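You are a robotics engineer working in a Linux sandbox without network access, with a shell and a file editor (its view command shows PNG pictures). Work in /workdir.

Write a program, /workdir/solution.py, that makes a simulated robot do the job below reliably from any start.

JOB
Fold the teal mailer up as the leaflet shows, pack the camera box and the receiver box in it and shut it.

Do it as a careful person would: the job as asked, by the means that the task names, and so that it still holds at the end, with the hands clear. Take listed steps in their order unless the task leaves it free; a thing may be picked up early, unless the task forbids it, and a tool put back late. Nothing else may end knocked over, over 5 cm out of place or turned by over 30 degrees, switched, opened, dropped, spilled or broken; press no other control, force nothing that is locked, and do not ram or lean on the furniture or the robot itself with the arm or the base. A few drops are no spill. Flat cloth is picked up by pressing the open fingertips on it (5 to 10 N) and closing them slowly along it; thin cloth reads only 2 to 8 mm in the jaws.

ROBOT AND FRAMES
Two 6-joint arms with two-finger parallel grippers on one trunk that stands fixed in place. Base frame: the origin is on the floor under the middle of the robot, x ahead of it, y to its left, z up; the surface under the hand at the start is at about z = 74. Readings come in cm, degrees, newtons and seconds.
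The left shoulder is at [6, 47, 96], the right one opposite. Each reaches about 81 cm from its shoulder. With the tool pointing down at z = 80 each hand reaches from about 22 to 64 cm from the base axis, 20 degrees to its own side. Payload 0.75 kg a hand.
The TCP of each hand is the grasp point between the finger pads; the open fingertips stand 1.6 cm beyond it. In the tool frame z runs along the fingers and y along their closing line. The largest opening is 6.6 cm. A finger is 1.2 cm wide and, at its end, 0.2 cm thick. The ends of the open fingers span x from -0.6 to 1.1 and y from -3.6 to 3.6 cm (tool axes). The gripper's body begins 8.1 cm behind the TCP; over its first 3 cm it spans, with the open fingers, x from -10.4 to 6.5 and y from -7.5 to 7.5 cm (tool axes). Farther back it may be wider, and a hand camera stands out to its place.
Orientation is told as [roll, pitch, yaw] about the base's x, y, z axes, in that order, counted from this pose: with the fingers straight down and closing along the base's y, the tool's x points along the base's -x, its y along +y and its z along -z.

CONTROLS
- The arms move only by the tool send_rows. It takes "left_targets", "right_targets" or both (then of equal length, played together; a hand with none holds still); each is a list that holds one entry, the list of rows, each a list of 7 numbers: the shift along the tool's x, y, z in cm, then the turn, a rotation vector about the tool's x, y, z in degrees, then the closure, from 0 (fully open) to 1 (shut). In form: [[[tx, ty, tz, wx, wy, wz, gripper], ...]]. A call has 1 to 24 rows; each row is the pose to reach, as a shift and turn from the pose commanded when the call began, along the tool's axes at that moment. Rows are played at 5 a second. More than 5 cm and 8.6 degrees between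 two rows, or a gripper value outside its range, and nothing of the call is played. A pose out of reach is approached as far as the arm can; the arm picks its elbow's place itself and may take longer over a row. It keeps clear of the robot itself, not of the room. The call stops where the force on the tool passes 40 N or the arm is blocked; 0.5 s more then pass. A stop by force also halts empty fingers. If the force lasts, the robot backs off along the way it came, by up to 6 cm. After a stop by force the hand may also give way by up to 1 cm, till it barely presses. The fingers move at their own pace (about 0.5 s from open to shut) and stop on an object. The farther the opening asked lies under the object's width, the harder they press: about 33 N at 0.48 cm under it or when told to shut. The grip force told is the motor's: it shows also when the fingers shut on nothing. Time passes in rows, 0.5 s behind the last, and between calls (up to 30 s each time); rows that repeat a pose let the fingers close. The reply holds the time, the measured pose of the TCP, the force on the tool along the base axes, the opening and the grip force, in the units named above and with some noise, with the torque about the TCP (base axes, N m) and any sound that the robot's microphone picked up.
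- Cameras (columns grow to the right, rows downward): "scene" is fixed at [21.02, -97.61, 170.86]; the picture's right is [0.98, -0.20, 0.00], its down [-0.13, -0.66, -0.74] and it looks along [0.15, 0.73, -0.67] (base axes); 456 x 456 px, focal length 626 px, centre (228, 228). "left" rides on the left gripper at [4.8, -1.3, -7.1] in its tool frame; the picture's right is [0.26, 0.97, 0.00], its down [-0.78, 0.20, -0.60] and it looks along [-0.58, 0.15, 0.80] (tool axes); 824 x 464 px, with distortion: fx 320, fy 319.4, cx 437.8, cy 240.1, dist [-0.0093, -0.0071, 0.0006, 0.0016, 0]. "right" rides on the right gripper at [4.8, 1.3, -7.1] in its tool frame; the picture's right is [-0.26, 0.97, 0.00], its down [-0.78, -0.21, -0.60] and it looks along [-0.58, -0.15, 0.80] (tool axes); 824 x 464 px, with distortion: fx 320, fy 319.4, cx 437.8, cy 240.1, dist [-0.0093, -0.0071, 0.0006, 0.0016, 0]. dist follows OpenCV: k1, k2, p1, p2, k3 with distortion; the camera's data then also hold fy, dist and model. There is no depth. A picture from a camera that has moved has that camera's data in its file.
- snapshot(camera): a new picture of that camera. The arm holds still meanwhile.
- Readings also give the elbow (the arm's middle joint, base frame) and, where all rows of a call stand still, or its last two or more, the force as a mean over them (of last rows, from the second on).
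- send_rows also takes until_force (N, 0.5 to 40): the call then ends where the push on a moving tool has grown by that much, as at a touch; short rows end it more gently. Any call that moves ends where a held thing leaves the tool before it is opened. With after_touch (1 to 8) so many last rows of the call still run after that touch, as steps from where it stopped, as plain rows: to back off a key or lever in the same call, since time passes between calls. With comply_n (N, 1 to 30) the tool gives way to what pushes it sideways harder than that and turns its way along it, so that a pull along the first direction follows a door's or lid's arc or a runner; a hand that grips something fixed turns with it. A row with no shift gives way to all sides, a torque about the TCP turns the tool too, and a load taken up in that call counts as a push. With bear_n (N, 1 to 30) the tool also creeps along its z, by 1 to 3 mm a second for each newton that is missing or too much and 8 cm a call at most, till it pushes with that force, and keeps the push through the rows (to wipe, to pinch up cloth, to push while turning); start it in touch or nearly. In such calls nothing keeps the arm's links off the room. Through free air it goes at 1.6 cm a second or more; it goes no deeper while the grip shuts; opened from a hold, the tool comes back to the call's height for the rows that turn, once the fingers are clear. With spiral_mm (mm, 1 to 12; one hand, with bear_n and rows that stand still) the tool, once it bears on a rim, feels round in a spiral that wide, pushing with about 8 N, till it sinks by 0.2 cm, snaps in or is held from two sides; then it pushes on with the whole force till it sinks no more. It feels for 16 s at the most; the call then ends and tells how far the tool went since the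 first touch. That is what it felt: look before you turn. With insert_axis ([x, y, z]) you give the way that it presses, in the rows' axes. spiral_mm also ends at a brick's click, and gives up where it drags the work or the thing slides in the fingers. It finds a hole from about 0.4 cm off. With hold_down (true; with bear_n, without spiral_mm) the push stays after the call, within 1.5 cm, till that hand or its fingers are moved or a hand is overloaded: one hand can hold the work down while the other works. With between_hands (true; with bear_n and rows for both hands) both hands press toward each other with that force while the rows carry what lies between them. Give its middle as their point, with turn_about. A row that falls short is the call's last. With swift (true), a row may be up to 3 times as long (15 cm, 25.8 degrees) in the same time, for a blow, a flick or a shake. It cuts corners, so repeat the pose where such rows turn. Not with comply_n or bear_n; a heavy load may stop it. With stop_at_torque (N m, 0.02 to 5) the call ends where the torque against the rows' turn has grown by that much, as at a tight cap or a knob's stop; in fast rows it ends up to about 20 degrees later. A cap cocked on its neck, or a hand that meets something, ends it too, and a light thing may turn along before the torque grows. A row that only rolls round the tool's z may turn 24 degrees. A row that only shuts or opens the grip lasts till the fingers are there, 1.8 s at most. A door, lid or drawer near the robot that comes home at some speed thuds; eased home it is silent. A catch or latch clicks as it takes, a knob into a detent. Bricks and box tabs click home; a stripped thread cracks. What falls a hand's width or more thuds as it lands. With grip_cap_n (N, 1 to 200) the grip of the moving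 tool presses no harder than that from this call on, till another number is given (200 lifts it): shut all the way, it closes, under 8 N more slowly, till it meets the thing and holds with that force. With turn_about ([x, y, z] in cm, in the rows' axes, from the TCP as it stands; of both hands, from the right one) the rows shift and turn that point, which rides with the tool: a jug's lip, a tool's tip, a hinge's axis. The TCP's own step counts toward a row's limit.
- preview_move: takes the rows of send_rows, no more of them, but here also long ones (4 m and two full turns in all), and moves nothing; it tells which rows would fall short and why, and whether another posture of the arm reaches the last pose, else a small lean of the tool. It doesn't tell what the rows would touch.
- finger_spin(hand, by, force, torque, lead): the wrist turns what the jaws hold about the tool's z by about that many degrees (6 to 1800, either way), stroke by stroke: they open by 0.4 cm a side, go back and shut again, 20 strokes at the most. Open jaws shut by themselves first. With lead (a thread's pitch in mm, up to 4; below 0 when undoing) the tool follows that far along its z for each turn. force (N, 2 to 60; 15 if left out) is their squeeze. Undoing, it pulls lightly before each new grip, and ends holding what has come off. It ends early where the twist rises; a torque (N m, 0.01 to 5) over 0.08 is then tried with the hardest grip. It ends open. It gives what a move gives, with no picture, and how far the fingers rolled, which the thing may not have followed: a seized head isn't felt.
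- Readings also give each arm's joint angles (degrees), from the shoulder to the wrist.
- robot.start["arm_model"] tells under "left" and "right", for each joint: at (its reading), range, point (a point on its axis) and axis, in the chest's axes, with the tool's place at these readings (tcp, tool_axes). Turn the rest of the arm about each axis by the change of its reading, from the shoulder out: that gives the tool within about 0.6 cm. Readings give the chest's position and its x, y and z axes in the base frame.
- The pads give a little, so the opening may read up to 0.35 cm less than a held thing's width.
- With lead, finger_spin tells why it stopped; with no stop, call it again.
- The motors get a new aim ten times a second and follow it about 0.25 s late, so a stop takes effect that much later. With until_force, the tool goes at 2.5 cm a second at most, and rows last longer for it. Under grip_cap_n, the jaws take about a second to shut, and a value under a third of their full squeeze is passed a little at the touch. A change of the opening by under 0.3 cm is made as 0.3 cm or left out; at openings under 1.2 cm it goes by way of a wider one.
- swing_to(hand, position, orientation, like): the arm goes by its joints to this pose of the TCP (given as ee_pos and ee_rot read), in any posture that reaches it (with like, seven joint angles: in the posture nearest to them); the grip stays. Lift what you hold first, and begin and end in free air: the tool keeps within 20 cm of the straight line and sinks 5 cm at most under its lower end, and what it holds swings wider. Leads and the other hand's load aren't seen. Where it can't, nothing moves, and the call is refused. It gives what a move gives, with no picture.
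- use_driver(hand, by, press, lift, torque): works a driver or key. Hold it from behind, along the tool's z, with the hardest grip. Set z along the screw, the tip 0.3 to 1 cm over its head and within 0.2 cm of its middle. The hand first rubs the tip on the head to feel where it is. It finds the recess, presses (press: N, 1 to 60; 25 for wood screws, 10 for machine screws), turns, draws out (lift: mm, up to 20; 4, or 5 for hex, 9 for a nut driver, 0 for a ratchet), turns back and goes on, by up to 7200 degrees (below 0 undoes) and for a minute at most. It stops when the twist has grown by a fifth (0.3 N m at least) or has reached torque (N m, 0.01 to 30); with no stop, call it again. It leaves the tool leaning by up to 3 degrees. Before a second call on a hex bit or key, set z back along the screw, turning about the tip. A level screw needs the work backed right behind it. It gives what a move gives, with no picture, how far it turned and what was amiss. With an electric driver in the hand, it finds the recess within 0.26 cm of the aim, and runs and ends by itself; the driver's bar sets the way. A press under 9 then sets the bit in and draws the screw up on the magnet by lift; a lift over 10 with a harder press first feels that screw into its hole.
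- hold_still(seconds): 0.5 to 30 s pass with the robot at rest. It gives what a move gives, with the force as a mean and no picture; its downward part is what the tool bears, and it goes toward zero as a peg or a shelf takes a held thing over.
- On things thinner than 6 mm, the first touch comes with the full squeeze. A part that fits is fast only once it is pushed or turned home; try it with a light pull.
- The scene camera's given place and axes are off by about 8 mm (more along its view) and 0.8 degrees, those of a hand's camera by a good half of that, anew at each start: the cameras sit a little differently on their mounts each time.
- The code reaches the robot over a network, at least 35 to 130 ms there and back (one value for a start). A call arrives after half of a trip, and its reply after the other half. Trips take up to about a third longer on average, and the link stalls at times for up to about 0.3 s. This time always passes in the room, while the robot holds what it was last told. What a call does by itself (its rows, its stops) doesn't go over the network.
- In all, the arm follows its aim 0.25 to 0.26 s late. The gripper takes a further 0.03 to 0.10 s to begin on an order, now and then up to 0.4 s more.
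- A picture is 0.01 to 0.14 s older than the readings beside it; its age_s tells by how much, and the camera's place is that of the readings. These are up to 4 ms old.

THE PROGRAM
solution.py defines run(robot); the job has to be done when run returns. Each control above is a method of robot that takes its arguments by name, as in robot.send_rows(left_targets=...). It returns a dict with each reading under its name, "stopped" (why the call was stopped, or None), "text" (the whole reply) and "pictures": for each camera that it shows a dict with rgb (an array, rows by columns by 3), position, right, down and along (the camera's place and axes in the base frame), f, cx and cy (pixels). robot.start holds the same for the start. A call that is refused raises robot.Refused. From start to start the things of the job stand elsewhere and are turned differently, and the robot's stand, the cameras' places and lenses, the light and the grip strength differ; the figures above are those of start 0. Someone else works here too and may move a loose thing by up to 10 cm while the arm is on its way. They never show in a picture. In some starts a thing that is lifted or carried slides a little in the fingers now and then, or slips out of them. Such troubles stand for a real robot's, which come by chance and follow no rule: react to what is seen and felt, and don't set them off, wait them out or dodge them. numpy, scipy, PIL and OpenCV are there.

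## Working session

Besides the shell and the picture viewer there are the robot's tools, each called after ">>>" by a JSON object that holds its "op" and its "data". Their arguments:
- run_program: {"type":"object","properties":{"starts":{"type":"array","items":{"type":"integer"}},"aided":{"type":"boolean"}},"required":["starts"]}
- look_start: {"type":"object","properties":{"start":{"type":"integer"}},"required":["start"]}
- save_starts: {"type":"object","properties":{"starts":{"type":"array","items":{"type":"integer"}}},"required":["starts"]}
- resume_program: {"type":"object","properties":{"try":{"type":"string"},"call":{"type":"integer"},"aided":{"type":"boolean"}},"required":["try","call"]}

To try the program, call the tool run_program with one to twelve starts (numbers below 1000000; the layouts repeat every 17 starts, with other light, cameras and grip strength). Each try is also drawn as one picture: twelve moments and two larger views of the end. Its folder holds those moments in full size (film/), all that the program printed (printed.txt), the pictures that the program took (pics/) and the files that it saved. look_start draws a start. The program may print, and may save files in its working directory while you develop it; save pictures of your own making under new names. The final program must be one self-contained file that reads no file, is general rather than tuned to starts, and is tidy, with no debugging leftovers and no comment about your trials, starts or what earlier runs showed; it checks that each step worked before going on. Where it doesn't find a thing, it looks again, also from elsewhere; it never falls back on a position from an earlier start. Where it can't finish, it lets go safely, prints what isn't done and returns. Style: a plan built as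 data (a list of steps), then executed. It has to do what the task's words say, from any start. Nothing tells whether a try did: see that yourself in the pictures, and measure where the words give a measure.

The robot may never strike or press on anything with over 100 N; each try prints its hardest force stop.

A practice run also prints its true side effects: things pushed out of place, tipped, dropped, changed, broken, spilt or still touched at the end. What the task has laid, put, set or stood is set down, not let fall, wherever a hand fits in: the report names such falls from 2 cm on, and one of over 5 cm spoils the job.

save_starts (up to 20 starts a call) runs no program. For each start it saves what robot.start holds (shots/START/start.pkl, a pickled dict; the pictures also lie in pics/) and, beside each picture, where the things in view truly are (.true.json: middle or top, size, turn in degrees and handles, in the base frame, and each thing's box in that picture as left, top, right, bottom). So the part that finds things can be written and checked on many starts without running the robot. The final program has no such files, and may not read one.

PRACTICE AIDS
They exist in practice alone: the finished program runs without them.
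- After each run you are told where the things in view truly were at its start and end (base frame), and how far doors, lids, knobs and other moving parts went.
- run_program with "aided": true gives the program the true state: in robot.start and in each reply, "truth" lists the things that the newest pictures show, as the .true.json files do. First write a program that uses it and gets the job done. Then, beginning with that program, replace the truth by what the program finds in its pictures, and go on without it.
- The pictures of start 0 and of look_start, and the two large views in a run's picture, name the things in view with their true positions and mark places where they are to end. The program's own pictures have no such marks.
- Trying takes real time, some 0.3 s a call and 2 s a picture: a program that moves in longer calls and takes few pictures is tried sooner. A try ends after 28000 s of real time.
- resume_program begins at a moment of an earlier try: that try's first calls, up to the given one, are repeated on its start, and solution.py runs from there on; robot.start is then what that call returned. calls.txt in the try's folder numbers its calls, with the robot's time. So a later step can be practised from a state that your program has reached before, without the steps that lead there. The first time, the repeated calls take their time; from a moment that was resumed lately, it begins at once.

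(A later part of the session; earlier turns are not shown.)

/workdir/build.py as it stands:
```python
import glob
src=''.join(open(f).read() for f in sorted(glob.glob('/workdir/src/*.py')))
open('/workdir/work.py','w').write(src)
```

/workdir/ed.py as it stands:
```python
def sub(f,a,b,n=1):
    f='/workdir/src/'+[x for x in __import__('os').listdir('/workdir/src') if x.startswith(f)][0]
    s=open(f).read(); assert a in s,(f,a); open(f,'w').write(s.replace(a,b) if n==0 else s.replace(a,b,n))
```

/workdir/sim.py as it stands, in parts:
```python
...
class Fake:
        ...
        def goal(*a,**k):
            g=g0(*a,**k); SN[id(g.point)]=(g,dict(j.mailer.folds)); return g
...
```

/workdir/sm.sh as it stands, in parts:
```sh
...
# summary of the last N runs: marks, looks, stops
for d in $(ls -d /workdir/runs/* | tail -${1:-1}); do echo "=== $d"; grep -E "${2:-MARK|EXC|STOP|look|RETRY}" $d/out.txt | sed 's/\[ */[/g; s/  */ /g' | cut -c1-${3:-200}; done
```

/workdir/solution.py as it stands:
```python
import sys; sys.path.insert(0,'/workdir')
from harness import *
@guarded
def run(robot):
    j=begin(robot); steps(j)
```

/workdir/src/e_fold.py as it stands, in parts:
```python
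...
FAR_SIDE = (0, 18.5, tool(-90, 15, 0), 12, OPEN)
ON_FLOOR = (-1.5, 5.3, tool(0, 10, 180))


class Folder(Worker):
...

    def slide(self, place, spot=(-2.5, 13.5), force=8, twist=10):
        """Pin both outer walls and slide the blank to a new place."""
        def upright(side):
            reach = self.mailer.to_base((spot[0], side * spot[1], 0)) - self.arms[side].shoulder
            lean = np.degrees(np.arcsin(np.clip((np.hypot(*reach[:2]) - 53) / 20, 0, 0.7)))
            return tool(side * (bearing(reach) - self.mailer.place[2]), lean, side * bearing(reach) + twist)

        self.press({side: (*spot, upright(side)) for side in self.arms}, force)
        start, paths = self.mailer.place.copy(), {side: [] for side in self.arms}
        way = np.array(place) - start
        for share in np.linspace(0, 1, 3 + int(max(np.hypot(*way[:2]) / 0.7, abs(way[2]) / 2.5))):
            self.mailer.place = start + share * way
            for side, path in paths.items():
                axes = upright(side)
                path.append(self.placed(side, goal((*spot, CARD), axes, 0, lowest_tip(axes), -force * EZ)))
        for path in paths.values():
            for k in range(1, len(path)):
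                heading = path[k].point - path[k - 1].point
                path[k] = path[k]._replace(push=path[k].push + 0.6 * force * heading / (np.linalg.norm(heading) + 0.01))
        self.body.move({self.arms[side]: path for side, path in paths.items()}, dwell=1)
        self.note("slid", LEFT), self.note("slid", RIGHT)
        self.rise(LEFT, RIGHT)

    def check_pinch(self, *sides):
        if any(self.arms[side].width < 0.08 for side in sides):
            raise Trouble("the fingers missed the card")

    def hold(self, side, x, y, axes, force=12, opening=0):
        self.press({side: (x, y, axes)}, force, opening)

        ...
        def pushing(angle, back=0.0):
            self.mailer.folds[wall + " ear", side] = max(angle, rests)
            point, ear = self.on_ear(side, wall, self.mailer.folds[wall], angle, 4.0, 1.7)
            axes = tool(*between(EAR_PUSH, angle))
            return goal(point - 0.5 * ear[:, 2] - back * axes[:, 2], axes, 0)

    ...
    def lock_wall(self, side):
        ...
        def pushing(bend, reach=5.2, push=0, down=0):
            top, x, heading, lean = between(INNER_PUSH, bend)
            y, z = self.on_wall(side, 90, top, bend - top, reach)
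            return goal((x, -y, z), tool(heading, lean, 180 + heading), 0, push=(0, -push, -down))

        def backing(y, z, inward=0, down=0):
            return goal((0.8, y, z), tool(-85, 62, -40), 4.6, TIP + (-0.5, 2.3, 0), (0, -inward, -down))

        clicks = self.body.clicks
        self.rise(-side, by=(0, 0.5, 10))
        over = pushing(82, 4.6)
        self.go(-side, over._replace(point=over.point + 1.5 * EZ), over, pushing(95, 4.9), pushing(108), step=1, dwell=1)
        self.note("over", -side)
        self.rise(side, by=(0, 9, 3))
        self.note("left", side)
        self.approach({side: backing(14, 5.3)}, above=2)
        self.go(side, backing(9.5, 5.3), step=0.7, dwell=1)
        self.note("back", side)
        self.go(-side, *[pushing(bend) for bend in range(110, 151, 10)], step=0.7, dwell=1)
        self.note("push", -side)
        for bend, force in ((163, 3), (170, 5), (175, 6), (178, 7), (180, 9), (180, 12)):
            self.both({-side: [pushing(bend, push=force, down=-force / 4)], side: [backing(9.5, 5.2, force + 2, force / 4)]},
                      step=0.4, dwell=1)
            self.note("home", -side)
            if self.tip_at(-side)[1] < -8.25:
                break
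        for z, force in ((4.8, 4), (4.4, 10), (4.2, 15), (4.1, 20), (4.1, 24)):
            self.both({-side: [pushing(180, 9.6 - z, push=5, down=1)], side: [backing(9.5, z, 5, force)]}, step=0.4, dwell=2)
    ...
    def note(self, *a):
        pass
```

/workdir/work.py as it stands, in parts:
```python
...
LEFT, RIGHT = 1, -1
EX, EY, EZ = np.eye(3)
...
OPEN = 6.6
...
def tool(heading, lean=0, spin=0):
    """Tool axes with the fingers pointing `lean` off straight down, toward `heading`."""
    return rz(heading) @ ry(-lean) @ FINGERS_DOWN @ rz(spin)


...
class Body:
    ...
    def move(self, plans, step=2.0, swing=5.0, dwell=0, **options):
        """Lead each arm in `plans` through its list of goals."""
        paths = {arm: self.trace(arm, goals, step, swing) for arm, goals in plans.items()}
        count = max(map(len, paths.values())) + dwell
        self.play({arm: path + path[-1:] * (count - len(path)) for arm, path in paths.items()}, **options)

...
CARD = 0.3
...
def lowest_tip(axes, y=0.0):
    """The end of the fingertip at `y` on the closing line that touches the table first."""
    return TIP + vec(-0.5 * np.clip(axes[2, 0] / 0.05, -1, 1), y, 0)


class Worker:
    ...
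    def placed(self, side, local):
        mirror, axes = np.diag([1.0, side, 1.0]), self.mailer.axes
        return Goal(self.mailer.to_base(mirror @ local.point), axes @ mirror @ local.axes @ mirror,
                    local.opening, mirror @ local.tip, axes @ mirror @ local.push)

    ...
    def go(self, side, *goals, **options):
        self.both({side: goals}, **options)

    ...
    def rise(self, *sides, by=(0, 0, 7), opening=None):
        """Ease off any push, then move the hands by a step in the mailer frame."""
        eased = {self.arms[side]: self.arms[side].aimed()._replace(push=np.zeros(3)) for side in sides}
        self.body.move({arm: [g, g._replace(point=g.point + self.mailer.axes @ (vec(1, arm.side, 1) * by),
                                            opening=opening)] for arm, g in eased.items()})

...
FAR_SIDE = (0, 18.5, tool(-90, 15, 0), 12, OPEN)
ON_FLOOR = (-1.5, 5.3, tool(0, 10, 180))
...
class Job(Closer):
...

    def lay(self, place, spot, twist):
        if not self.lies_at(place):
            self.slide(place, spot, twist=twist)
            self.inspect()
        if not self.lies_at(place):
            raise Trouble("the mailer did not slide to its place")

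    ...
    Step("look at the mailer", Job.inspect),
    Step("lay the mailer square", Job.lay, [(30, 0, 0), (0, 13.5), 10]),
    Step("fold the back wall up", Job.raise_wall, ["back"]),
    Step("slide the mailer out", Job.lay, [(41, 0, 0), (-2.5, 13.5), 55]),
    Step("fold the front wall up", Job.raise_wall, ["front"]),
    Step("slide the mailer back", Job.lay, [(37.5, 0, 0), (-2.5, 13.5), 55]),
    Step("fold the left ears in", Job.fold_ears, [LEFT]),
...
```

```bash
cd /workdir && for s in 9 13; do echo "=== $s"; sed -n '/## 12/,$p' runs/100_start$s/out.txt | sed 's/\[ */[/g; s/  */ /g' | cut -c1-170 | sed -n '2,3p;12,30p'; done; for s in 3 5 7 8 16 9 13; do echo "=== $s";  sed -n '/## 11/,/## 13/p' runs/100_start$s/out.txt | sed 's/\[ */[/g; s/  */ /g' | grep -E ' (shut|over|left) ' | cut -c1-150; done
```

```text
=== 9
360 at r tip[-1.4 22.8 0.1] e[0.1 0.3 -0. ] F[-3 17 2] w6.61/0 M=(36.8,0.2,74.1,-8.0,0)
361 arc r tip[-1.4 20.4 5.3] e[0.1 0.8 -0.4] F[1 8 1] w6.60/0 Rt=12 Ri=40
376 bend r tip[-4. 9.1 8.4] e[-0.2 0.1 -0. ] F[-3 4 3] w6.60/0 Ro=89 Ri=22 RFe=89
377 bend r tip[-4. 8.5 8.1] e[-0.2 0.1 -0.1] F[-2 9 8] w6.56/0 Ro=90 Rt=15 Ri=33 RFe=90
378 bend r tip[-4. 7.9 7.5] e[-0.2 0.1 -0.3] F[-2 6 6] w6.53/0 RBe=90 Rt=44 Ri=35
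379 bend r tip[-4. 7.5 7.1] e[-0.2 0.4 -0.5] F[-2 7 6] w6.56/0 Rt=60 Ri=34
380 bend r tip[-3.8 6.8 6.8] e[-0.1 0.4 -0.5] F[-2 6 4] w6.56/0 Rt=68 Ri=32
381 shut r tip[-3.8 6.7 6.8] e[-0. 0.3 -0.5] F[1 -2 4] w0.00/20 RBe=88 Ro=79 Rt=70 Ri=34 RFe=88
383 over l tip[-0.5 -3.6 5.1] e[-0.1 0.1 0. ] F[0 -1 2] w0.00/20 Ro=78 Rt=73
384 left r tip[-3.8 15.5 10.3] e[-0. 0.1 0. ] F[3 -4 -6] w0.00/20 RBe=86 Ro=50 Rt=41 Ri=18 RFe=85
389 back r tip[-1.2 9. 6.2] e[0. 0.2 -0. ] F[-2 5 4] w4.62/1 Ro=52 Rt=48 Ri=20 M=(38.5,3.8,74.1,-15.0,0)
390 push l tip[0.5 -5.5 2.1] e[0.3 0.4 -0. ] F[-6 6 4] w0.00/19 Ro=53 Rt=49 Ri=19 RFe=86 M=(38.8,3.5,74.1,-16.0,0)
391 home l tip[1.1 -6.2 1.9] e[0.8 0.8 0.3] F[-7 16 8] w0.00/19 RBe=88 Ro=80 Rt=48 RFe=88 M=(38.5,2.6,77.9,-16.0,24)
392 home l tip[1.4 -6.4 1.9] e[1.1 1.2 0.4] F[-15 27 12] w0.00/20 Ro=82 RFe=89 M=(38.6,2.4,77.9,-15.0,24)
393 home l tip[1.7 -6.6 2. ] e[1.4 1.5 0.5] F[-14 28 12] w0.00/20 Rt=50 Ri=16 B=87 M=(38.9,2.1,78.0,-16.0,24)
394 home l tip[1.8 -6.8 2. ] e[1.5 1.6 0.6] F[-13 29 12] w0.00/19 Ro=83 Rt=51 Ri=15 M=(39.1,2.0,78.0,-16.0,24)
395 home l tip[2. -6.9 2.1] e[1.7 1.7 0.7] F[-12 32 11] w0.00/19 Ro=84 Rt=53 Ri=11 B=86 M=(39.2,1.9,78.1,-16.0,25)
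396 home l tip[2.1 -7. 2.2] e[1.8 1.6 0.7] F[-13 34 8] w0.00/19 Rt=54 Ri=8 B=85 M=(39.3,1.8,78.1,-16.0,25)
397 press r tip[-0.1 9.1 6.5] e[1.1 0.3 0.7] F[-2 17 18] w4.57/0 RBe=89 Ro=85 Rt=53 Ri=9 M=(39.3,1.8,78.2,-16.0,26)
398 press r tip[-0. 9.2 6.3] e[1.2 0.3 0.9] F[-4 19 27] w4.45/0 RBe=88 Ro=84 Rt=51 Ri=16 M=(39.4,1.8,78.1,-16.0,26)
 NOTE 399 stopped in row 3 (right hand) : the force on the tool passed its limit at 41 N (the readings are from after the stop); the commanded
=== 13
331 at r tip[-1.7 22.4 0. ] e[-0.2 0. -0. ] F[-5 14 2] w6.60/0 Ro=0 M=(38.1,0.0,74.1,-3.0,0)
332 arc r tip[-1.8 20.1 5.1] e[-0.3 0.4 -0.4] F[-1 5 -2] w6.60/0 Rt=16 Ri=37 M=(38.1,0.1,74.1,-3.0,0)
347 bend r tip[-4. 9. 8.4] e[-0.2 -0. -0. ] F[-5 6 3] w6.60/0 RFe=89 Ro=88 Rt=7 Ri=20
348 bend r tip[-4.1 8.3 8. ] e[-0.3 -0. -0.1] F[-3 7 7] w6.57/0 RFe=90 Ro=90 Rt=15 Ri=27
349 bend r tip[-4.1 7.8 7.5] e[-0.3 0.1 -0.2] F[-3 4 8] w6.53/0 Rt=40 Ri=32
350 bend r tip[-4. 7.5 7. ] e[-0.2 0.4 -0.5] F[-4 7 7] w6.57/0 Rt=64 Ri=30 RBe=90
351 bend r tip[-4. 6.9 6.7] e[-0.2 0.5 -0.6] F[-4 7 6] w6.57/0 Rt=73 Ri=28
352 shut r tip[-4.1 6.7 6.8] e[-0.3 0.3 -0.4] F[2 -1 6] w0.00/25 RFe=89 Ro=81 Rt=72 Ri=30 RBe=89
354 over l tip[-0.5 -3.3 5. ] e[-0.1 0.4 -0.1] F[3 -4 0] w0.00/26 RFe=88 Ro=80 Rt=76 RBe=88 M=(38.1,0.0,74.1,-4.0,0)
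355 left r tip[-3.8 15.5 10.3] e[0. 0.1 0. ] F[5 -4 -4] w0.00/26 RFe=85 Ro=49 Rt=43 Ri=16 RBe=85 M=(38.3,0.1,74.1,-3.0,0)
361 back r tip[-1.2 9. 6.2] e[0.1 0.2 -0.1] F[-3 3 4] w4.59/0 RFe=86 Ro=54 Rt=46 Ri=17 RBe=86 M=(39.4,3.7,74.1,-9.0,0)
362 push l tip[0.3 -5.5 2. ] e[0.1 0.4 -0.1] F[-5 5 3] w0.00/25 Rt=47 M=(39.5,3.7,74.1,-9.0,0)
363 home l tip[1. -6.1 1.5] e[0.7 0.9 -0.1] F[-7 15 6] w0.00/26 Ro=58 Rt=49 M=(39.7,3.1,74.2,-10.0,1)
364 home l tip[1.6 -6.7 1.8] e[1.3 1. 0.3] F[-6 17 5] w0.00/26 RFe=88 Ro=77 Ri=12 RBe=88 B=87 M=(40.0,2.4,77.1,-11.0,19)
365 home l tip[1.8 -7. 2. ] e[1.5 1.1 0.5] F[-9 25 11] w0.00/26 RFe=89 Ro=84 Ri=13 RBe=89 M=(40.1,2.0,78.0,-12.0,24)
366 home l tip[1.8 -7. 2. ] e[1.5 1.3 0.5] F[-12 31 12] w0.00/26 Rt=51 Ri=11 M=(40.2,1.9,78.0,-12.0,25)
367 home l tip[1.9 -7.1 2. ] e[1.6 1.4 0.6] F[-11 32 11] w0.00/26 Rt=52 Ri=9 B=86 M=(40.2,1.8,78.1,-12.0,25)
368 home l tip[2. -7.2 2.1] e[1.7 1.3 0.6] F[-8 30 7] w0.00/26 Ro=85 Ri=8 M=(40.3,1.8,78.1,-12.0,25)
369 press r tip[-0.5 9.1 6.4] e[0.8 0.3 0.6] F[-6 16 19] w4.56/0 Rt=49 Ri=11 B=85 M=(40.3,1.7,78.1,-12.0,25)
370 press r tip[-0.4 9.2 6.2] e[0.9 0.3 0.9] F[-8 20 28] w4.45/0 Ro=84 Ri=15 RBe=88 M=(40.4,1.8,78.1,-12.0,25)
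 NOTE 371 stopped in row 3 (right hand) : the force on the tool passed its limit at 40 N (the readings are from after the stop); the commanded
=== 3
## 11 roll the left wall over its ears
327 shut l tip[-4.1 6.7 6.9] e[-0.3 0.3 -0.4] F[-1 -1 5] w0.00/24 LFe=88 Lo=80 Lt=74 Li=27 LBe=88
329 over r tip[-0.8 -3.7 5. ] e[-0.4 0. -0.1] F[4 -7 1] w0.00/25 LFe=89 B=84 Lo=82 Lt=68 Li=46 LBe=92
330 left l tip[-3.8 15.6 10.2] e[-0. 0.2 -0.1] F[4 -4 -5] w0.00/23 Lo=83 Lt=69
## 12 roll the right wall over its ears
388 shut r tip[-4. 6.6 6.9] e[-0.2 0.2 -0.4] F[1 -2 4] w0.00/26 Ro=82 RBe=89 Rt=85 Ri=10 RFe=89
390 over l tip[-0.7 -3.8 5.5] e[-0.3 -0.1 0.4] F[2 -3 4] w0.00/26 Ro=81 Rt=86 Ri=25 M=(36.8,0.4,74.1,-2.0,0)
391 left r tip[-3.9 15.4 10.2] e[-0.1 -0. -0.1] F[4 -2 -5] w0.00/26 Rt=85
=== 5
## 11 roll the left wall over its ears
292 shut l tip[-4. 6.6 6.8] e[-0.2 0.2 -0.4] F[1 -1 4] w0.00/26 LFe=87 Lt=72 Lo=80 Li=31 LBe=88
294 over r tip[-0.6 -3.9 5.5] e[-0.2 -0.3 0.4] F[2 -3 2] w0.00/25 LFe=88 Lt=61 Lo=81 Li=52 M=(36.9,0.4,74.1,0.0,0)
295 left l tip[-4. 15.6 10.3] e[-0.2 0.2 0. ] F[4 -3 -5] w0.00/26 Lt=62 M=(36.9,0.4,74.1,-1.0,0)
## 12 roll the right wall over its ears
350 shut r tip[-4.1 6.6 6.9] e[-0.3 0.2 -0.4] F[0 -1 5] w0.00/22 RBe=89 Ro=83 Ri=34 RFe=89
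352 over l tip[-0.7 -3.8 5.2] e[-0.3 -0.1 0.1] F[1 -2 4] w0.00/23 Ro=84 Rt=78 Ri=35 M=(37.1,0.5,74.1,-6.0,0)
353 left r tip[-3.9 15.4 10.2] e[-0.1 0. -0.1] F[3 -4 -5] w0.00/22 Rt=79 Ri=34
=== 7
## 11 roll the left wall over its ears
276 shut l tip[-4.1 6.7 6.8] e[-0.3 0.3 -0.4] F[0 -1 3] w0.00/21 LFe=88 Lt=71 Li=31 Lo=81 LBe=88
278 over r tip[-0.6 -3.8 5.3] e[-0.2 -0.1 0.1] F[3 -6 1] w0.00/23 Lt=68 Li=47 Lo=82 LBe=90 M=(36.8,0.2,74.1,1.0,0)
279 left l tip[-3.8 15.4 10.3] e[-0. -0. -0.] F[4 -3 -5] w0.00/21 Li=46
## 12 roll the right wall over its ears
333 shut r tip[-4. 6.6 6.8] e[-0.2 0.2 -0.5] F[1 0 5] w0.00/22 RBe=89 Rt=89 Ri=9 Ro=81 RFe=89
335 over l tip[-0.7 -3.9 5.4] e[-0.3 -0.2 0.3] F[2 -5 4] w0.00/23 Rt=84 Ri=28 M=(37.1,0.3,74.1,-3.0,0)
336 left r tip[-3.8 15.4 10.2] e[0. -0. -0.1] F[4 -4 -5] w0.00/21 
=== 8
## 11 roll the left wall over its ears
290 shut l tip[-4. 6.7 6.9] e[-0.2 0.3 -0.4] F[2 -2 5] w0.00/23 LFe=88 Lo=82 Lt=68 Li=32 LBe=88
292 over r tip[-0.7 -3.7 5.1] e[-0.3 -0. 0. ] F[3 -6 1] w0.00/26 LFe=90 F=81 Lo=83 Lt=64 Li=50
293 left l tip[-3.9 15.5 10.1] e[-0.1 0.1 -0.2] F[4 -3 -5] w0.00/23 Lo=84
## 12 roll the right wall over its ears
348 shut r tip[-4. 6.6 6.8] e[-0.2 0.3 -0.4] F[2 -2 5] w0.00/24 RBe=89 Ro=81 Ri=36 RFe=89
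350 over l tip[-0.6 -3.8 5.2] e[-0.2 -0.1 0.1] F[2 -4 2] w0.00/25 Ro=82 Rt=78 M=(37.9,0.1,74.1,-6.0,0)
351 left r tip[-3.8 15.5 10.1] e[-0. 0.1 -0.1] F[4 -4 -4] w0.00/24 
=== 16
## 11 roll the left wall over its ears
RETRY Trouble at 'roll the left wall over its ears': the finger did not get under the side wall.
326 shut l tip[-4.1 6.5 6.9] e[-0.3 0.1 -0.4] F[1 -1 5] w0.00/19 Li=10 LBe=89 Lt=83 Lo=85 LFe=89
328 over r tip[-0.8 -3.9 5.3] e[-0.4 -0.2 0.2] F[2 -3 3] w0.00/19 Li=31 LBe=91 Lt=80 Lo=86
329 left l tip[-4. 15.5 10.2] e[-0.2 0.1 -0. ] F[4 -2 -5] w0.00/19 Lo=87 B=83
## 12 roll the right wall over its ears
386 shut r tip[-4.1 6.6 6.8] e[-0.3 0.2 -0.4] F[1 -1 4] w0.00/17 Ro=82 Rt=74 Ri=28 RBe=89 RFe=89
388 over l tip[-0.7 -3.8 5.2] e[-0.3 -0.1 0.1] F[1 -2 2] w0.00/18 Ro=81 Rt=80 Ri=33 M=(37.7,0.7,74.1,-3.0,0)
389 left r tip[-3.9 15.5 10.2] e[-0.1 0.1 -0.1] F[4 -3 -4] w0.00/18 
=== 9
## 11 roll the left wall over its ears
323 shut l tip[-4. 6.7 6.9] e[-0.2 0.3 -0.3] F[1 -1 5] w0.00/20 LFe=88 Lo=81 Lt=67 Li=34 LBe=88
325 over r tip[-0.7 -3.8 5.2] e[-0.3 -0.1 0.1] F[2 -5 2] w0.00/20 LFe=89 Lo=83 Lt=66 Li=50 LBe=91
326 left l tip[-3.9 15.6 10.1] e[-0.1 0.2 -0.1] F[3 -4 -4] w0.00/20 B=83
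## 12 roll the right wall over its ears
381 shut r tip[-3.8 6.7 6.8] e[-0. 0.3 -0.5] F[1 -2 4] w0.00/20 RBe=88 Ro=79 Rt=70 Ri=34 RFe=88
383 over l tip[-0.5 -3.6 5.1] e[-0.1 0.1 0. ] F[0 -1 2] w0.00/20 Ro=78 Rt=73
384 left r tip[-3.8 15.5 10.3] e[-0. 0.1 0. ] F[3 -4 -6] w0.00/20 RBe=86 Ro=50 Rt=41 Ri=18 RFe=85
RETRY Trouble at 'roll the right wall over its ears': a move was cut short: stopped in row 3 (right hand): the force on the tool passed its limit at 4
440 shut r tip[-3.8 6.8 6.7] e[-0. 0.4 -0.5] F[0 -1 5] w0.00/19 RBe=88 Ro=74 Rt=77 Ri=31 RFe=88
442 over l tip[-0.5 -3.5 5. ] e[-0.1 0.2 -0.1] F[-1 0 2] w0.00/19 Ro=73 Rt=80
443 left r tip[-3.6 15.6 10.2] e[0.2 0.2 -0.1] F[2 -6 -4] w0.00/20 RBe=86 Ro=50 Rt=46 Ri=18 RFe=85
 NOTE 449 left hand out of reach, approached as far as the arm can : row 8 (row 8: joint 6 at its end (1 is at the shoulder); short by 0.4 cm and 2.0 
RETRY Trouble at 'roll the right wall over its ears': a move was cut short: left hand out of reach, approached as far as the arm can.
=== 13
## 11 roll the left wall over its ears
294 shut l tip[-4. 6.5 6.8] e[-0.2 0.1 -0.5] F[1 -1 4] w0.00/26 Lt=89 Li=9 Lo=81 LBe=88 LFe=88
296 over r tip[-0.9 -3.7 5.2] e[-0.5 0. 0.1] F[2 -5 2] w0.00/26 Lt=78 Li=33 Lo=85 LBe=95 LFe=89
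297 left l tip[-3.8 15.2 10. ] e[-0. -0.2 -0.2] F[4 -3 -5] w0.00/26 Lt=79 Li=32 Lo=86
## 12 roll the right wall over its ears
352 shut r tip[-4.1 6.7 6.8] e[-0.3 0.3 -0.4] F[2 -1 6] w0.00/25 RFe=89 Ro=81 Rt=72 Ri=30 RBe=89
354 over l tip[-0.5 -3.3 5. ] e[-0.1 0.4 -0.1] F[3 -4 0] w0.00/26 RFe=88 Ro=80 Rt=76 RBe=88 M=(38.1,0.0,74.1,-4.0,0)
355 left r tip[-3.8 15.5 10.3] e[0. 0.1 0. ] F[5 -4 -4] w0.00/26 RFe=85 Ro=49 Rt=43 Ri=16 RBe=85 M=(38.3,0.1,74.1,-3.0,0)
RETRY Trouble at 'roll the right wall over its ears': a move was cut short: stopped in row 3 (right hand): the force on the tool passed its limit at 4
419 shut r tip[-4. 6.7 6.7] e[-0.2 0.3 -0.6] F[1 -1 5] w0.00/26 RFe=88 Ro=73 Ri=13 RBe=88
421 over l tip[-0.7 -3.6 4.9] e[-0.3 0.1 -0.2] F[2 -1 2] w0.00/26 Rt=91 Ri=15
422 left r tip[-3.9 15.7 10.3] e[-0.1 0.3 -0. ] F[2 -6 -4] w0.00/26 RFe=85 Ro=49 Rt=50 Ri=3 RBe=85
 NOTE 428 left hand out of reach, approached as far as the arm can : row 5 (row 5: joint 6 at its end (1 is at the shoulder); short by 0.4 cm and 1.0 
RETRY Trouble at 'roll the right wall over its ears': a move was cut short: left hand out of reach, approached as far as the arm can.
```

```bash
cd /workdir && cp -r src old/src_100 && python3 - <<'EOF'
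from ed import sub
import re
s=open('src/e_fold.py').read()
a=s.index('    def slide(self'); b=s.index('    def check_pinch')
s=s[:a]+'''    def slide(self, place, force=10):
        """Pin the mailer's floor with both fingertips of one hand, and slide it to a new place."""
        side = LEFT if self.mailer.place[1] + place[1] > 0 else RIGHT
        x, y, axes = MID_FLOOR
        self.hold(side, x, y, axes, force, OPEN)
        start, way, path = self.mailer.place, place - self.mailer.place, []
        for share in np.linspace(0, 1, 3 + int(max(np.hypot(*way[:2]) / 0.7, abs(way[2]) / 2.5))):
            self.mailer.place = start + share * way
            path.append(self.placed(side, goal((x, y, CARD), axes, OPEN, lowest_tip(axes), -force * EZ)))
        steps = np.diff([g.point for g in path], axis=0)
        self.body.move({self.arms[side]: [g._replace(push=g.push + 0.6 * force * step / (np.linalg.norm(step) + 0.1))
                                          for g, step in zip(path[1:], steps)]}, dwell=1)
        self.note("slid", side)
        self.rise(side, by=(0, 0, 10))

'''+s[b:]
s=s.replace('ON_FLOOR = (-1.5, 5.3, tool(0, 10, 180))\n','ON_FLOOR = (-1.5, 5.3, tool(0, 10, 180))\nMID_FLOOR = (-1.5, 2, tool(0, 10, 180))\n')
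open('src/e_fold.py','w').write(s)
sub('h','def lay(self, place, spot, twist):','def lay(self, place):')
sub('h','self.slide(place, spot, twist=twist)','self.slide(place)')
sub('h','[(30, 0, 0), (0, 13.5), 10]','[(30, 0, 0)]')
sub('h','[(41, 0, 0), (-2.5, 13.5), 55]','[(41, 0, 0)]')
sub('h','[(37.5, 0, 0), (-2.5, 13.5), 55]','[(37.5, 0, 0)]')
sub('e','''        over = pushing(82, 4.6)
        self.go(-side, over._replace(point=over.point + 1.5 * EZ), over, pushing(95, 4.9), pushing(108), step=1, dwell=1)
''','''        over = pushing(82, 3.2)
        self.go(-side, over._replace(point=over.point + 1.5 * EZ), over, pushing(97, 3.5), step=1, dwell=1)
''')
sub('e','''        self.go(-side, *[pushing(bend) for bend in range(110, 151, 10)], step=0.7, dwell=1)
''','''        self.go(-side, pushing(102, 4.4), *[pushing(bend) for bend in range(110, 151, 10)], step=0.7, dwell=1)
''')
EOF
python3 build.py; cat sim.py | head -60; cat fake.py | head -80
```

```text
"""offline check: python3 sim.py [x y a]  (runs solution.py with ideal arms; prints tight spots)"""
import sys,os,inspect
from harness import *
def seg(a,b): a,b=vec(*a),vec(*b); return list(np.linspace(a,b,2+int(np.linalg.norm(b-a)/.8)))
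def handpts(w):
    P=[];N=[]
    def add(n,p): P.extend(p); N.extend([n]*len(p))
    for sy in (-1,1):
        for x0,x1 in ((-.28,-2.2),(.72,2.6)):
            for y0,y1 in ((w/2,w/2),(w/2+.2,w/2+3)):
                l=seg((x0,sy*y0,1.57),(x1,sy*y1,-6)); add('tip',l[:5]); add('finger',l[5:])
    for x in (-2,2):
        for z in (-6.7,-8.5): add('rail',seg((x,-7.5,z),(x,7.5,z)))
    for y in (-2.3,2.3):
        for z in (-9.5,-14): add('mount',seg((-3,y,z),(-10.4,y,z)))
        add('cam',seg((6.5,y,-7.2),(6.5,y,-10.5))+seg((3,y,-7.2),(6.5,y,-7.2)))
    for a in range(0,360,45): add('wrist',seg((4*cos(a),4*sin(a),-9),(4*cos(a),4*sin(a),-23)))
    return np.array(P),np.array(N)
def paneldist(m,P):
    F=m.frames(); o={}
    for n,pa in PANELS.items():
        L=(P-F[n][1])@F[n][0]; V=np.array(pa.outline); E=np.roll(V,-1,0)-V; D=L[:,None,:2]-V
        t=np.clip((D*E).sum(2)/(E*E).sum(1),0,1); d=np.linalg.norm(D-t[...,None]*E,axis=2).min(1)
        c=((V[:,1]>L[:,1:2])!=((V+E)[:,1]>L[:,1:2]))&(D[...,0]<E[:,0]*D[...,1]/np.where(E[:,1]==0,1e-9,E[:,1]))
        o[n]=np.hypot(np.where(c.sum(1)%2,0,d),L[:,2]-.15)-.15
    return o
class Fake:
    fake=1
    class Refused(Exception): pass
    def __init__(s,place): s.start=pickle.load(open('/workdir/shots/6/start.pkl','rb')); s.place=place; s.calls=s.rows=0; s.W={}
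    def hold_still(s,**k): return {}
    snapshot=hold_still
    def attach(s,j):
        s.j=j; b=j.body; s.start.pop('truth',0); j.robot.m=None
        if j.mailer is None or len(sys.argv)>3: j.mailer=Mailer(s.place)
        def survey():
            j.rest()
            for side,a in j.arms.items():
                for q in SURVEY: b.sweep({a:q},OPEN)
                j.rest(side)
        j.survey=survey; PLAN[0]=PLAN[0]._replace(action=lambda j:survey()); work.area_in_tray=lambda *a:20; b.anchor=lambda a:None; b.settle=lambda *a,**k:None; b.play=s.play
        j.hand_view=j.scene_view=j.truth=j.note=j.mark=j.photo=lambda *a,**k:None; j.fake=True
        def look(*sides,unsure=()):
            for n in unsure: j.mailer.folds[n]=float(np.clip(j.mailer.folds[n],min(unsure[n]),max(unsure[n])) if n in('front','back','lid','tuck') else np.median(unsure[n]))
            return 999
        j.look=look
        BX=[float(x) for x in os.environ.get('BX','33,28,40').split(',')]; seen={}
        def see_box(box,centre,radius,*a):
            return vec(*centre[:2],0) if radius<10 else vec(1,box.side,box.side)*(PARKING if j.mailer.folds['back'] else BX)
        j.see_box=see_box; j.check_hold=j.check_pinch=lambda *a:None
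        SN={}; g0=work.goal; both=j.both; s.shown=None; s.morph=None
        def goal(*a,**k):
            g=g0(*a,**k); SN[id(g.point)]=(g,dict(j.mailer.folds)); return g
        work.goal=goal; import solution; solution.goal=goal
        def both2(plans,**k):
            n=max(map(len,plans.values())); end=dict(j.mailer.folds)
            for i in range(n):
                G={sd:[gs[min(i,len(gs)-1)]] for sd,gs in plans.items()}; g=next(iter(G.values()))[0]
                s.morph=(s.shown or end,SN.get(id(g.point),(0,end))[1]); both(G,**k); s.calls-=i>0
            s.morph=None; j.mailer.folds.update(end)
"""offline check of reach, wrist singularity and hand clearances"""
import pickle,sys,os,warnings; warnings.simplefilter('ignore')
from lib import *
def handpts(g):
    w=3.3*(1-g); P=[]
    for sy in (-1,1):
        P+=[(x,sy*(w+.2),1.6) for x in (-.4,.8)]+[(x,sy*min(7.5,w+3.1),-4.7) for x in (-2.6,3)]
        P+=[(x,sy*7.5,z) for x in (-2,2) for z in (-6.7,-8.5)]+[(x,sy*2.3,z) for x in (-6,-10.4) for z in (-9.5,-14)]+[(6.5,sy*2,-7.6),(6.5,sy*2,-10),(3,sy*4,-14),(-3,sy*4,-14)]
    return np.array(P)
class Fake:
    class Refused(Exception): pass
    def __init__(s,start=6,pose=None):
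        s.start=pickle.load(open('/workdir/shots/%d/start.pkl'%start,'rb')); s.s=dict(s.start); s.n=0; s.t=0
        s.q={h:qof(s.start,h) for h in SGN}; s.cmd={h:(np.array(s.start[h+'_ee_pos']),rpy2R(s.start[h+'_ee_rot'])) for h in SGN}; s.g={h:0 for h in SGN}
        m=[t for t in json.load(open('/workdir/shots/%d/pics/000_scene.true.json'%start))['things'] if t['name']=='teal mailer'][0]
        s.unbias=[]; s.act=dict(s.cmd); s.m=m; s.bot=None; s.start['truth']=[m]
        if pose: s.m.update(centre=[pose[0],pose[1],74.1],yaw=pose[2]-90)
    def reply(s):
        r=dict(stopped=None,clock=s.t)
        for h in SGN:
            p,R=s.act[h]; r.update({h+'_ee_pos':list(p),h+'_ee_rot':list(R2rpy(R)),h+'_force':[0,0,0],h+'_gripper_width':6.6*(1-s.g[h]),h+'_finger_force':0,h+'_joint angles':list(s.q[h][:2])+[0]+list(s.q[h][2:])})
        if s.bot is not None and hasattr(s.bot,'c'): s.m.update(centre=[*s.bot.c[:2],74.1],yaw=s.bot.a-90)
        r['truth']=[s.m]; return r
    def snapshot(s,camera): return dict(truth=[s.m],pictures={camera:None})
    def hold_still(s,seconds): return s.reply()
    def send_rows(s,**kw):
        s.n+=1; W={}; base=dict(s.cmd); hs=[h for h in SGN if h+'_targets' in kw]
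        def warn(k,v,big=False):
            if k not in W or (v>W[k] if big else v<W[k]): W[k]=v
        for i in range(len(kw[hs[0]+'_targets'][0])):
            s.t+=.2
            for h in hs:
                row=kw[h+'_targets'][0][i]; p0,R0_=base[h]; p=p0+R0_@row[:3]; R=R0_@rv(row[3:6]); s.cmd[h]=(p,R); s.g[h]=row[6]
                for c,pp,RR in s.unbias[-200:]:
                    if np.abs(c-p).max()<.01: p,R=pp,RR
                p=p+[0,0,max(0,74-(handpts(s.g[h])@R.T+p)[[0,1,16,17],2].min())]; s.act[h]=(p,R)
                c=[q for q in (ik(h,p,R),ik(h,p,R,True)) if q is not None]
                if not c: warn(h+' UNREACH',0); continue
                for q in c: q[[3,5]]+=360*np.round((s.q[h][[3,5]]-q[[3,5]])/360)
                q=min(c,key=lambda q:np.abs(q-s.q[h]).sum())
                if np.abs(q-s.q[h]).max()>22: warn(h+' jump',np.abs(q-s.q[h]).max(),1)
                s.q[h]=q
                if abs(q[4])<14: warn(h+' q4',abs(q[4]))
                m=np.minimum(q-LIM[:,0],LIM[:,1]-q)
                if m.min()<6: warn(h+' lim%d'%m.argmin(),m.min())
                d=np.linalg.norm(p-20*R[:,2]-[6,47*SGN[h],96])
                if d>57.5: warn(h+' far',d,1)
                P=handpts(s.g[h])@R.T+p; body=P[np.r_[2:16,18:32]]
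                if body[:,2].min()<75.5: warn(h+' table',body[:,2].min()-74)
                dp=np.maximum(P[:,0]-17.5,P[:,2]-83.3).min()
                if dp<1.5: warn(h+' plate',dp)
            A,B=[handpts(s.g[h])@s.act[h][1].T+s.act[h][0] for h in SGN]
            d=np.linalg.norm(A[:,None]-B,axis=2).min()
            if d<5: warn('hands',d)
        s.t+=.5
        if W:
            import inspect
            print('call',s.n,[f'{f.function}:{f.lineno}' for f in inspect.stack()[3:7] if 'dev' in f.filename or 'solution' in f.filename],{k:round(float(v),1) for k,v in W.items()},{h[0]:np.round(s.q[h]).astype(int).tolist() for h in hs})
        return s.reply()
if __name__=='__main__':
    os.makedirs('/tmp/fk',exist_ok=True); os.chdir('/tmp/fk')
    for f in os.listdir('.'): os.remove(f)
    sys.path.insert(0,'/workdir'); import lib, solution
    F=Fake(int(sys.argv[1]) if len(sys.argv)>1 else 6,[float(x) for x in sys.argv[2:5]] or None); init=lib.Bot.__init__
    def i2(s,r): init(s,r); F.bot=s
    lib.Bot.__init__=i2
    solution.run(F); print('calls',F.n,'time %.0f'%F.t)
```

```bash
cd /workdir && sed -n 60,120p sim.py; (timeout 500 python3 sim.py 32 2 -38 2>&1 | cut -c1-220) 
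```

```text
            s.morph=None; j.mailer.folds.update(end)
        j.both=both2
    def play(s,paths,**kw):
        j=s.j; j.body.clicks+=1; W={}; s.calls+=1; sw=inspect.stack()[1].function=='sweep'
        def warn(k,v,sg=1):
            if k not in W or sg*v<sg*W[k]: W[k]=v
            if os.environ.get('V') and os.environ['V'] in k: print(k,round(float(v),1),{SHORT[n]:round(x) for n,x in j.mailer.folds.items() if x},[(np.round(a.aim).astype(int).tolist(),j.tip_at(a.side).round(1).tolist()) for a in paths])
        for i in range(len(next(iter(paths.values())))):
            s.rows+=1
            if s.morph:
                u=(i+1)/len(next(iter(paths.values()))); j.mailer.folds.update({k:v+(s.morph[1][k]-v)*u for k,v in s.morph[0].items()})
            s.shown=dict(j.mailer.folds)
            for a,path in paths.items():
                q,a.opening,push=path[i]; h=a.name[0]; old=a.command
                if np.abs(q-a.aim).max()>20: warn(h+' jump',np.abs(q-a.aim).max(),-1)
                a.command=a.command_for(q,push); a.joints=q; a.rounding=0; a.width=a.opening; a.grip=8
                if np.linalg.norm(a.command[0]-old[0])>4.9 or np.linalg.norm(turn_vector(old[1].T@a.command[1]))>8.5: warn(h+' ROW',0)
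                if abs(q[4])<13: warn(h+' q4',abs(q[4]))
                m=np.minimum(q-JOINT_RANGE[:,0],JOINT_RANGE[:,1]-q)
                if m.min()<6: warn(h+' lim%d'%m.argmin(),m.min())
                p,R=a.true_pose(q); d=np.linalg.norm(p-20*R[:,2]-a.shoulder)
                if d>57.8: warn(h+' far',d,-1)
                P,N=handpts(a.opening); P=P@R.T+p; body=(N!='tip')&(N!='finger')
                if P[body,2].min()<75.5: warn(h+' table',P[body,2].min()-74)
                dp=np.maximum(P[:,0]-17.5,P[:,2]-83.3).min()
                if dp<1.5: warn(h+' plate',dp)
                for sy in (-1,1):
                    db=np.maximum(np.hypot(P[:,0]-37,P[:,1]-42*sy)-8,P[:,2]-76).min()
                    if db<1.5 and not any(f.function in('park','pack') for f in inspect.stack()[:8]): warn(h+' box',db)
                if P[:,0].max()>58: warn(h+' leaflet',P[:,0].max(),-1)
                pts=a.chain(q)[0]; P=np.r_[P,[x+4*o for x in seg(pts[2],pts[3])[::3] for o in (EX,-EX,EY,-EY,-EZ)]]; N=np.r_[N,['forearm']*(len(P)-len(N))]
                for n,dd in paneldist(j.mailer,P).items():
                    dd=dd-1 if sw else np.where(N=='tip',9,dd); k=dd.argmin()
                    if dd[k]<(.5 if N[k]=='finger' else 1.2): warn('%s %s%s-%s'%(h,'SW'*sw,N[k],SHORT.get(n,n)),dd[k]+sw)
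            C=[]
            for a in j.arms.values():
                p,R=a.true_pose(a.aim); P,N=handpts(a.opening); C.append(P@R.T+p); C.append(N)
            D=np.linalg.norm(C[0][:,None]-C[2],axis=2); fing=np.isin(C[1],('tip','finger'))[:,None]&np.isin(C[3],('tip','finger'))
            for DD,lim in ((np.where(fing,9,D),2.5),(np.where(fing,D,9),1)):
                i0,i1=np.unravel_index(DD.argmin(),D.shape)
                if DD.min()<lim: warn('hands %s/%s'%(C[1][i0],C[3][i1]),DD.min())
        if W:
            w=' '.join([f'{f.function}:{f.lineno}' for f in inspect.stack()[2:8] if ('work.py' in f.filename or 'solution' in f.filename) and f.function not in ('go','both','move','approach','sweep')][:3])
            D=s.W.setdefault(w,{})
            for k,v in W.items(): D[k]=round(float(v if k not in D else (max if k.split()[-1] in ('jump','far','leaflet') else min)(v,D[k])),1)
if __name__=='__main__':
    os.makedirs('/tmp/fk',exist_ok=True); os.chdir('/tmp/fk')
    for f in os.listdir('.'): os.remove(f)
    import solution
    F=Fake([float(x) for x in sys.argv[1:4]] or [33.6,1.6,-14]); solution.run(F); [print(k,str(v).replace("'",'')) for k,v in F.W.items()]; print('calls',F.calls,'rows',F.rows)
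slide:827 lay:1293 carry_out:1354 {l plate: 0.1, r plate: 0.1, r cam-Lid: -0.0}
rise:695 slide:830 lay:1293 {l plate: 0.1}
fold_wall:871 raise_wall:1299 carry_out:1354 {l finger-LBe: 0.3, l table: 1.3, l finger-LFe: 0.5, l cam-Lw: 1.0}
fold_wall:875 raise_wall:1299 carry_out:1354 {l finger-LBe: 0.3, l table: 1.3}
inspect:740 raise_wall:1301 carry_out:1354 {l SWtip-Lw: 1.1}
press:794 hold:837 slide:821 {r plate: 1.3}
press:795 hold:837 slide:821 {r plate: 0.1}
fold_wall:857 raise_wall:1299 carry_out:1354 {l jump: 24.1}
fold_wall:877 raise_wall:1299 carry_out:1354 {l table: 1.3}
square_ear:924 fold_ears:1309 carry_out:1354 {l finger-F: 0.4, r finger-F: 0.4}
square_ear:927 fold_ears:1309 carry_out:1354 {l finger-F: 0.4, r finger-F: 0.4}
push_ear:901 fold_ears:1311 carry_out:1354 {l finger-LFe: 0.3, l rail-F: 1.0, r finger-RFe: 0.3, r rail-F: 1.0}
push_ear:906 fold_ears:1311 carry_out:1354 {l finger-LFe: 0.5, r finger-RFe: 0.5}
square_ear:919 fold_ears:1312 carry_out:1354 {l SWtip-LFe: 1.6, r SWtip-RFe: 1.6}
square_ear:928 fold_ears:1312 carry_out:1354 {l finger-LFe: 0.4, r finger-RFe: 0.4}
roll_wall:948 close_side:1321 carry_out:1354 {l SWtip-Li: 2.1, r SWtip-Ri: 2.1}
roll_wall:961 close_side:1321 carry_out:1354 {hands tip/rail: 2.0, hands rail/tip: 2.0}
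rise:695 lock_wall:975 close_side:1322 {r rail-Li: 0.5, l rail-Ri: 0.5}
lock_wall:977 close_side:1322 carry_out:1354 {hands rail/rail: 1.3}
rise:695 lock_wall:979 close_side:1322 {hands rail/rail: 1.4}
lock_wall:984 close_side:1322 carry_out:1354 {r cam-Lid: 1.0, l cam-Lid: 1.0}
lock_wall:987 close_side:1322 carry_out:1354 {r cam-Lid: 0.9, hands finger/rail: 0.9, hands tip/finger: 0.8, l cam-Lid: 0.9, hands rail/finger: 0.9, hands finger/tip: 0.8}
lock_wall:993 close_side:1322 carry_out:1354 {r cam-Lid: 0.8, hands finger/rail: 1.0, hands tip/finger: 0.5, l cam-Lid: 0.8, hands rail/finger: 1.0, hands finger/tip: 0.5}
lock_wall:997 close_side:1322 carry_out:1354 {r cam-Lid: 0.8, hands finger/rail: 1.2, hands tip/finger: 0.5, l cam-Lid: 0.8, hands rail/finger: 1.2, hands finger/tip: 0.5}
lock_wall:998 close_side:1322 carry_out:1354 {r cam-Lid: 0.9, hands finger/rail: 1.6, hands tip/finger: 0.9, l cam-Lid: 0.9, hands rail/finger: 1.6, hands finger/tip: 0.9}
rise:695 lock_wall:1002 close_side:1322 {r cam-Lid: 1.0, l cam-Lid: 1.0}
pack:1151 carry_out:1354 {l cam-Lid: 1.2, r cam-Lid: 1.2}
pack:1153 carry_out:1354 {l cam-Lid: 1.2, r cam-Lid: 1.2}
pinch:1187 enter_wings:1191 fold_wings:1332 {r finger-Rw: 0.3}
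pinch:1187 enter_wings:1194 fold_wings:1332 {r finger-Rw: 0.4, hands rail/rail: 1.3}
pinch:1187 enter_wings:1196 fold_wings:1332 {r finger-Rw: 0.4, hands rail/rail: 1.3}
pinch:1187 enter_wings:1198 fold_wings:1332 {r finger-Rw: 0.4, hands rail/rail: 1.6, r mount-T: 1.2}
pinch:1187 enter_wings:1199 fold_wings:1332 {hands rail/rail: 1.7}
pinch:1187 enter_wings:1200 fold_wings:1332 {hands rail/rail: 1.7}
rise:695 enter_wings:1201 fold_wings:1332 {hands rail/rail: 1.9}
crease_tuck:1224 fold_tuck:1338 carry_out:1354 {r SWtip-T: 2.1}
calls 327 rows 3344
```

```bash
cd /workdir && python3 - <<'EOF'
from ed import sub
sub('e','INNER_PUSH = {82: (60, -0.8, -80, 20), 108: (80, -0.4, -78, 25),','INNER_PUSH = {82: (60, -0.5, -80, 34), 108: (80, -0.3, -78, 33),')
sub('e','''    def slide(self, place, force=10):
        """Pin the mailer's floor with both fingertips of one hand, and slide it to a new place."""
        side = LEFT if self.mailer.place[1] + place[1] > 0 else RIGHT
        x, y, axes = MID_FLOOR
''','''    def slide(self, place, x, y, axes, force=10):
        """Pin the mailer with both fingertips of the nearer hand, and slide it to a new place."""
        side = LEFT if self.mailer.place[1] > 0 else RIGHT
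''')
sub('e','FAR_SIDE = (0, 18.5, tool(-90, 15, 0), 12, OPEN)','ON_FLAP = (0, 18.5, tool(-90, 15, 0))')
sub('e','MID_FLOOR = (-1.5, 2, tool(0, 10, 180))','IN_MIDDLE = (-1.5, 2, tool(0, 10, 180))\nON_BLANK = (3, 4, tool(0, 10, 180))')
sub('h','self.hold(-side, *FAR_SIDE)','self.hold(-side, *ON_FLAP, 12, OPEN)')
sub('h','def lay(self, place):','def lay(self, place, spot):')
sub('h','self.slide(place)','self.slide(place, *spot)')
sub('h','[(30, 0, 0)]','[(30, 0, 0), ON_BLANK]')
sub('h','[(41, 0, 0)]','[(41, 0, 0), ON_FLAP]')
sub('h','[(37.5, 0, 0)]','[(37.5, 0, 0), ON_FLAP]')
sub('h','''        self.mailer.folds.update(front=88, back=84)
        self.hold(-side, *ON_FLOOR)''','''        self.lay((37.5, 0, 0), IN_MIDDLE)
        self.mailer.folds.update(front=88, back=84)
        self.hold(-side, *ON_FLOOR)''')
EOF
python3 build.py; (timeout 500 python3 sim.py 32 2 -38 2>&1 | grep -E 'slide|lock_wall|calls' | cut -c1-150) & (cd /workdir; sed 's/steps(j)/steps(j,0,4)/' solution.py > /tmp/s4.py; mkdir -p /tmp/simb && cp sim.py /tmp/simb/ && cp /tmp/s4.py /tmp/simb/solution.py && cd /tmp/simb && sed -i "s#/tmp/fk#/tmp/fk2#g" sim.py && for p in "30 -1 30" "39 18 37" "29 6 -4" "38 -7 -37" "31 -7 20" "41 13 27" "31 -8 -28"; do echo $p; PYTHONPATH=/tmp/simb:/workdir python3 sim.py $p | grep -E 'slide|Err|Trouble'| cut -c1-150; done); wait
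```

```text
30 -1 30
39 18 37
29 6 -4
38 -7 -37
31 -7 20
41 13 27
31 -8 -28
rise:695 lock_wall:975 close_side:1323 {r rail-Li: 0.5, l rail-Ri: 0.5}
lock_wall:977 close_side:1323 carry_out:1355 {hands rail/rail: 2.1}
lock_wall:984 close_side:1323 carry_out:1355 {r cam-Lid: 1.0, l cam-Lid: 1.0}
lock_wall:987 close_side:1323 carry_out:1355 {r cam-Lid: 0.9, hands finger/rail: 0.9, hands tip/finger: 0.8, l cam-Lid: 0.9, hands rail/finger: 0.9, h
lock_wall:993 close_side:1323 carry_out:1355 {r cam-Lid: 0.8, hands finger/rail: 1.0, hands tip/finger: 0.5, l cam-Lid: 0.8, hands rail/finger: 1.0, h
lock_wall:997 close_side:1323 carry_out:1355 {r cam-Lid: 0.8, hands finger/rail: 1.2, hands tip/finger: 0.5, l cam-Lid: 0.8, hands rail/finger: 1.2, h
lock_wall:998 close_side:1323 carry_out:1355 {r cam-Lid: 0.9, hands finger/rail: 1.7, hands tip/finger: 0.9, l cam-Lid: 0.9, hands rail/finger: 1.7, h
rise:695 lock_wall:1002 close_side:1323 {r cam-Lid: 1.0, l cam-Lid: 1.0}
calls 327 rows 3292Traceback (most recent call last):
  File "/tmp/simb/sim.py", line 3, in <module>
    from harness import *
  File "/workdir/harness.py", line 3, in <module>
    import work
  File "/workdir/work.py", line 9, in <module>
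    import cv2
ModuleNotFoundError: No module named 'cv2'
Traceback (most recent call last):
  File "/tmp/simb/sim.py", line 3, in <module>
    from harness import *
  File "/workdir/harness.py", line 3, in <module>
    import work
  File "/workdir/work.py", line 9, in <module>
    import cv2
ModuleNotFoundError: No module named 'cv2'
Traceback (most recent call last):
  File "/tmp/simb/sim.py", line 3, in <module>
    from harness import *
  File "/workdir/harness.py", line 3, in <module>
    import work
  File "/workdir/work.py", line 9, in <module>
    import cv2
ModuleNotFoundError: No module named 'cv2'
Traceback (most recent call last):
  File "/tmp/simb/sim.py", line 3, in <module>
    from harness import *
  File "/workdir/harness.py", line 3, in <module>
    import work
  File "/workdir/work.py", line 9, in <module>
    import cv2
ModuleNotFoundError: No module named 'cv2'
Traceback (most recent call last):
  File "/tmp/simb/sim.py", line 3, in <module>
    from harness import *
  File "/workdir/harness.py", line 3, in <module>
    import work
  File "/workdir/work.py", line 9, in <module>
    import cv2
ModuleNotFoundError: No module named 'cv2'
Traceback (most recent call last):
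  File "/tmp/simb/sim.py", line 3, in <module>
    from harness import *
  File "/workdir/harness.py", line 3, in <module>
    import work
  File "/workdir/work.py", line 9, in <module>
    import cv2
ModuleNotFoundError: No module named 'cv2'
Traceback (most recent call last):
  File "/tmp/simb/sim.py", line 3, in <module>
    from harness import *
  File "/workdir/harness.py", line 3, in <module>
    import work
  File "/workdir/work.py", line 9, in <module>
    import cv2
ModuleNotFoundError: No module named 'cv2'
```

```bash
cd /tmp/simb && for p in "30 -1 30" "39 18 37" "29 6 -4" "38 -7 -37" "31 -7 20" "41 13 27" "31 -8 -28"; do echo $p; PYTHONPATH=/tmp/simb:/workdir:$PYTHONPATH python3 sim.py $p 2>&1 | grep -E 'slide|Err|Trouble|calls'| cut -c1-150; done
```

```text
30 -1 30
calls 42 rows 438
39 18 37
calls 42 rows 445
29 6 -4
calls 42 rows 431
38 -7 -37
calls 42 rows 432
31 -7 20
calls 42 rows 435
41 13 27
calls 42 rows 443
31 -8 -28
calls 42 rows 429
```

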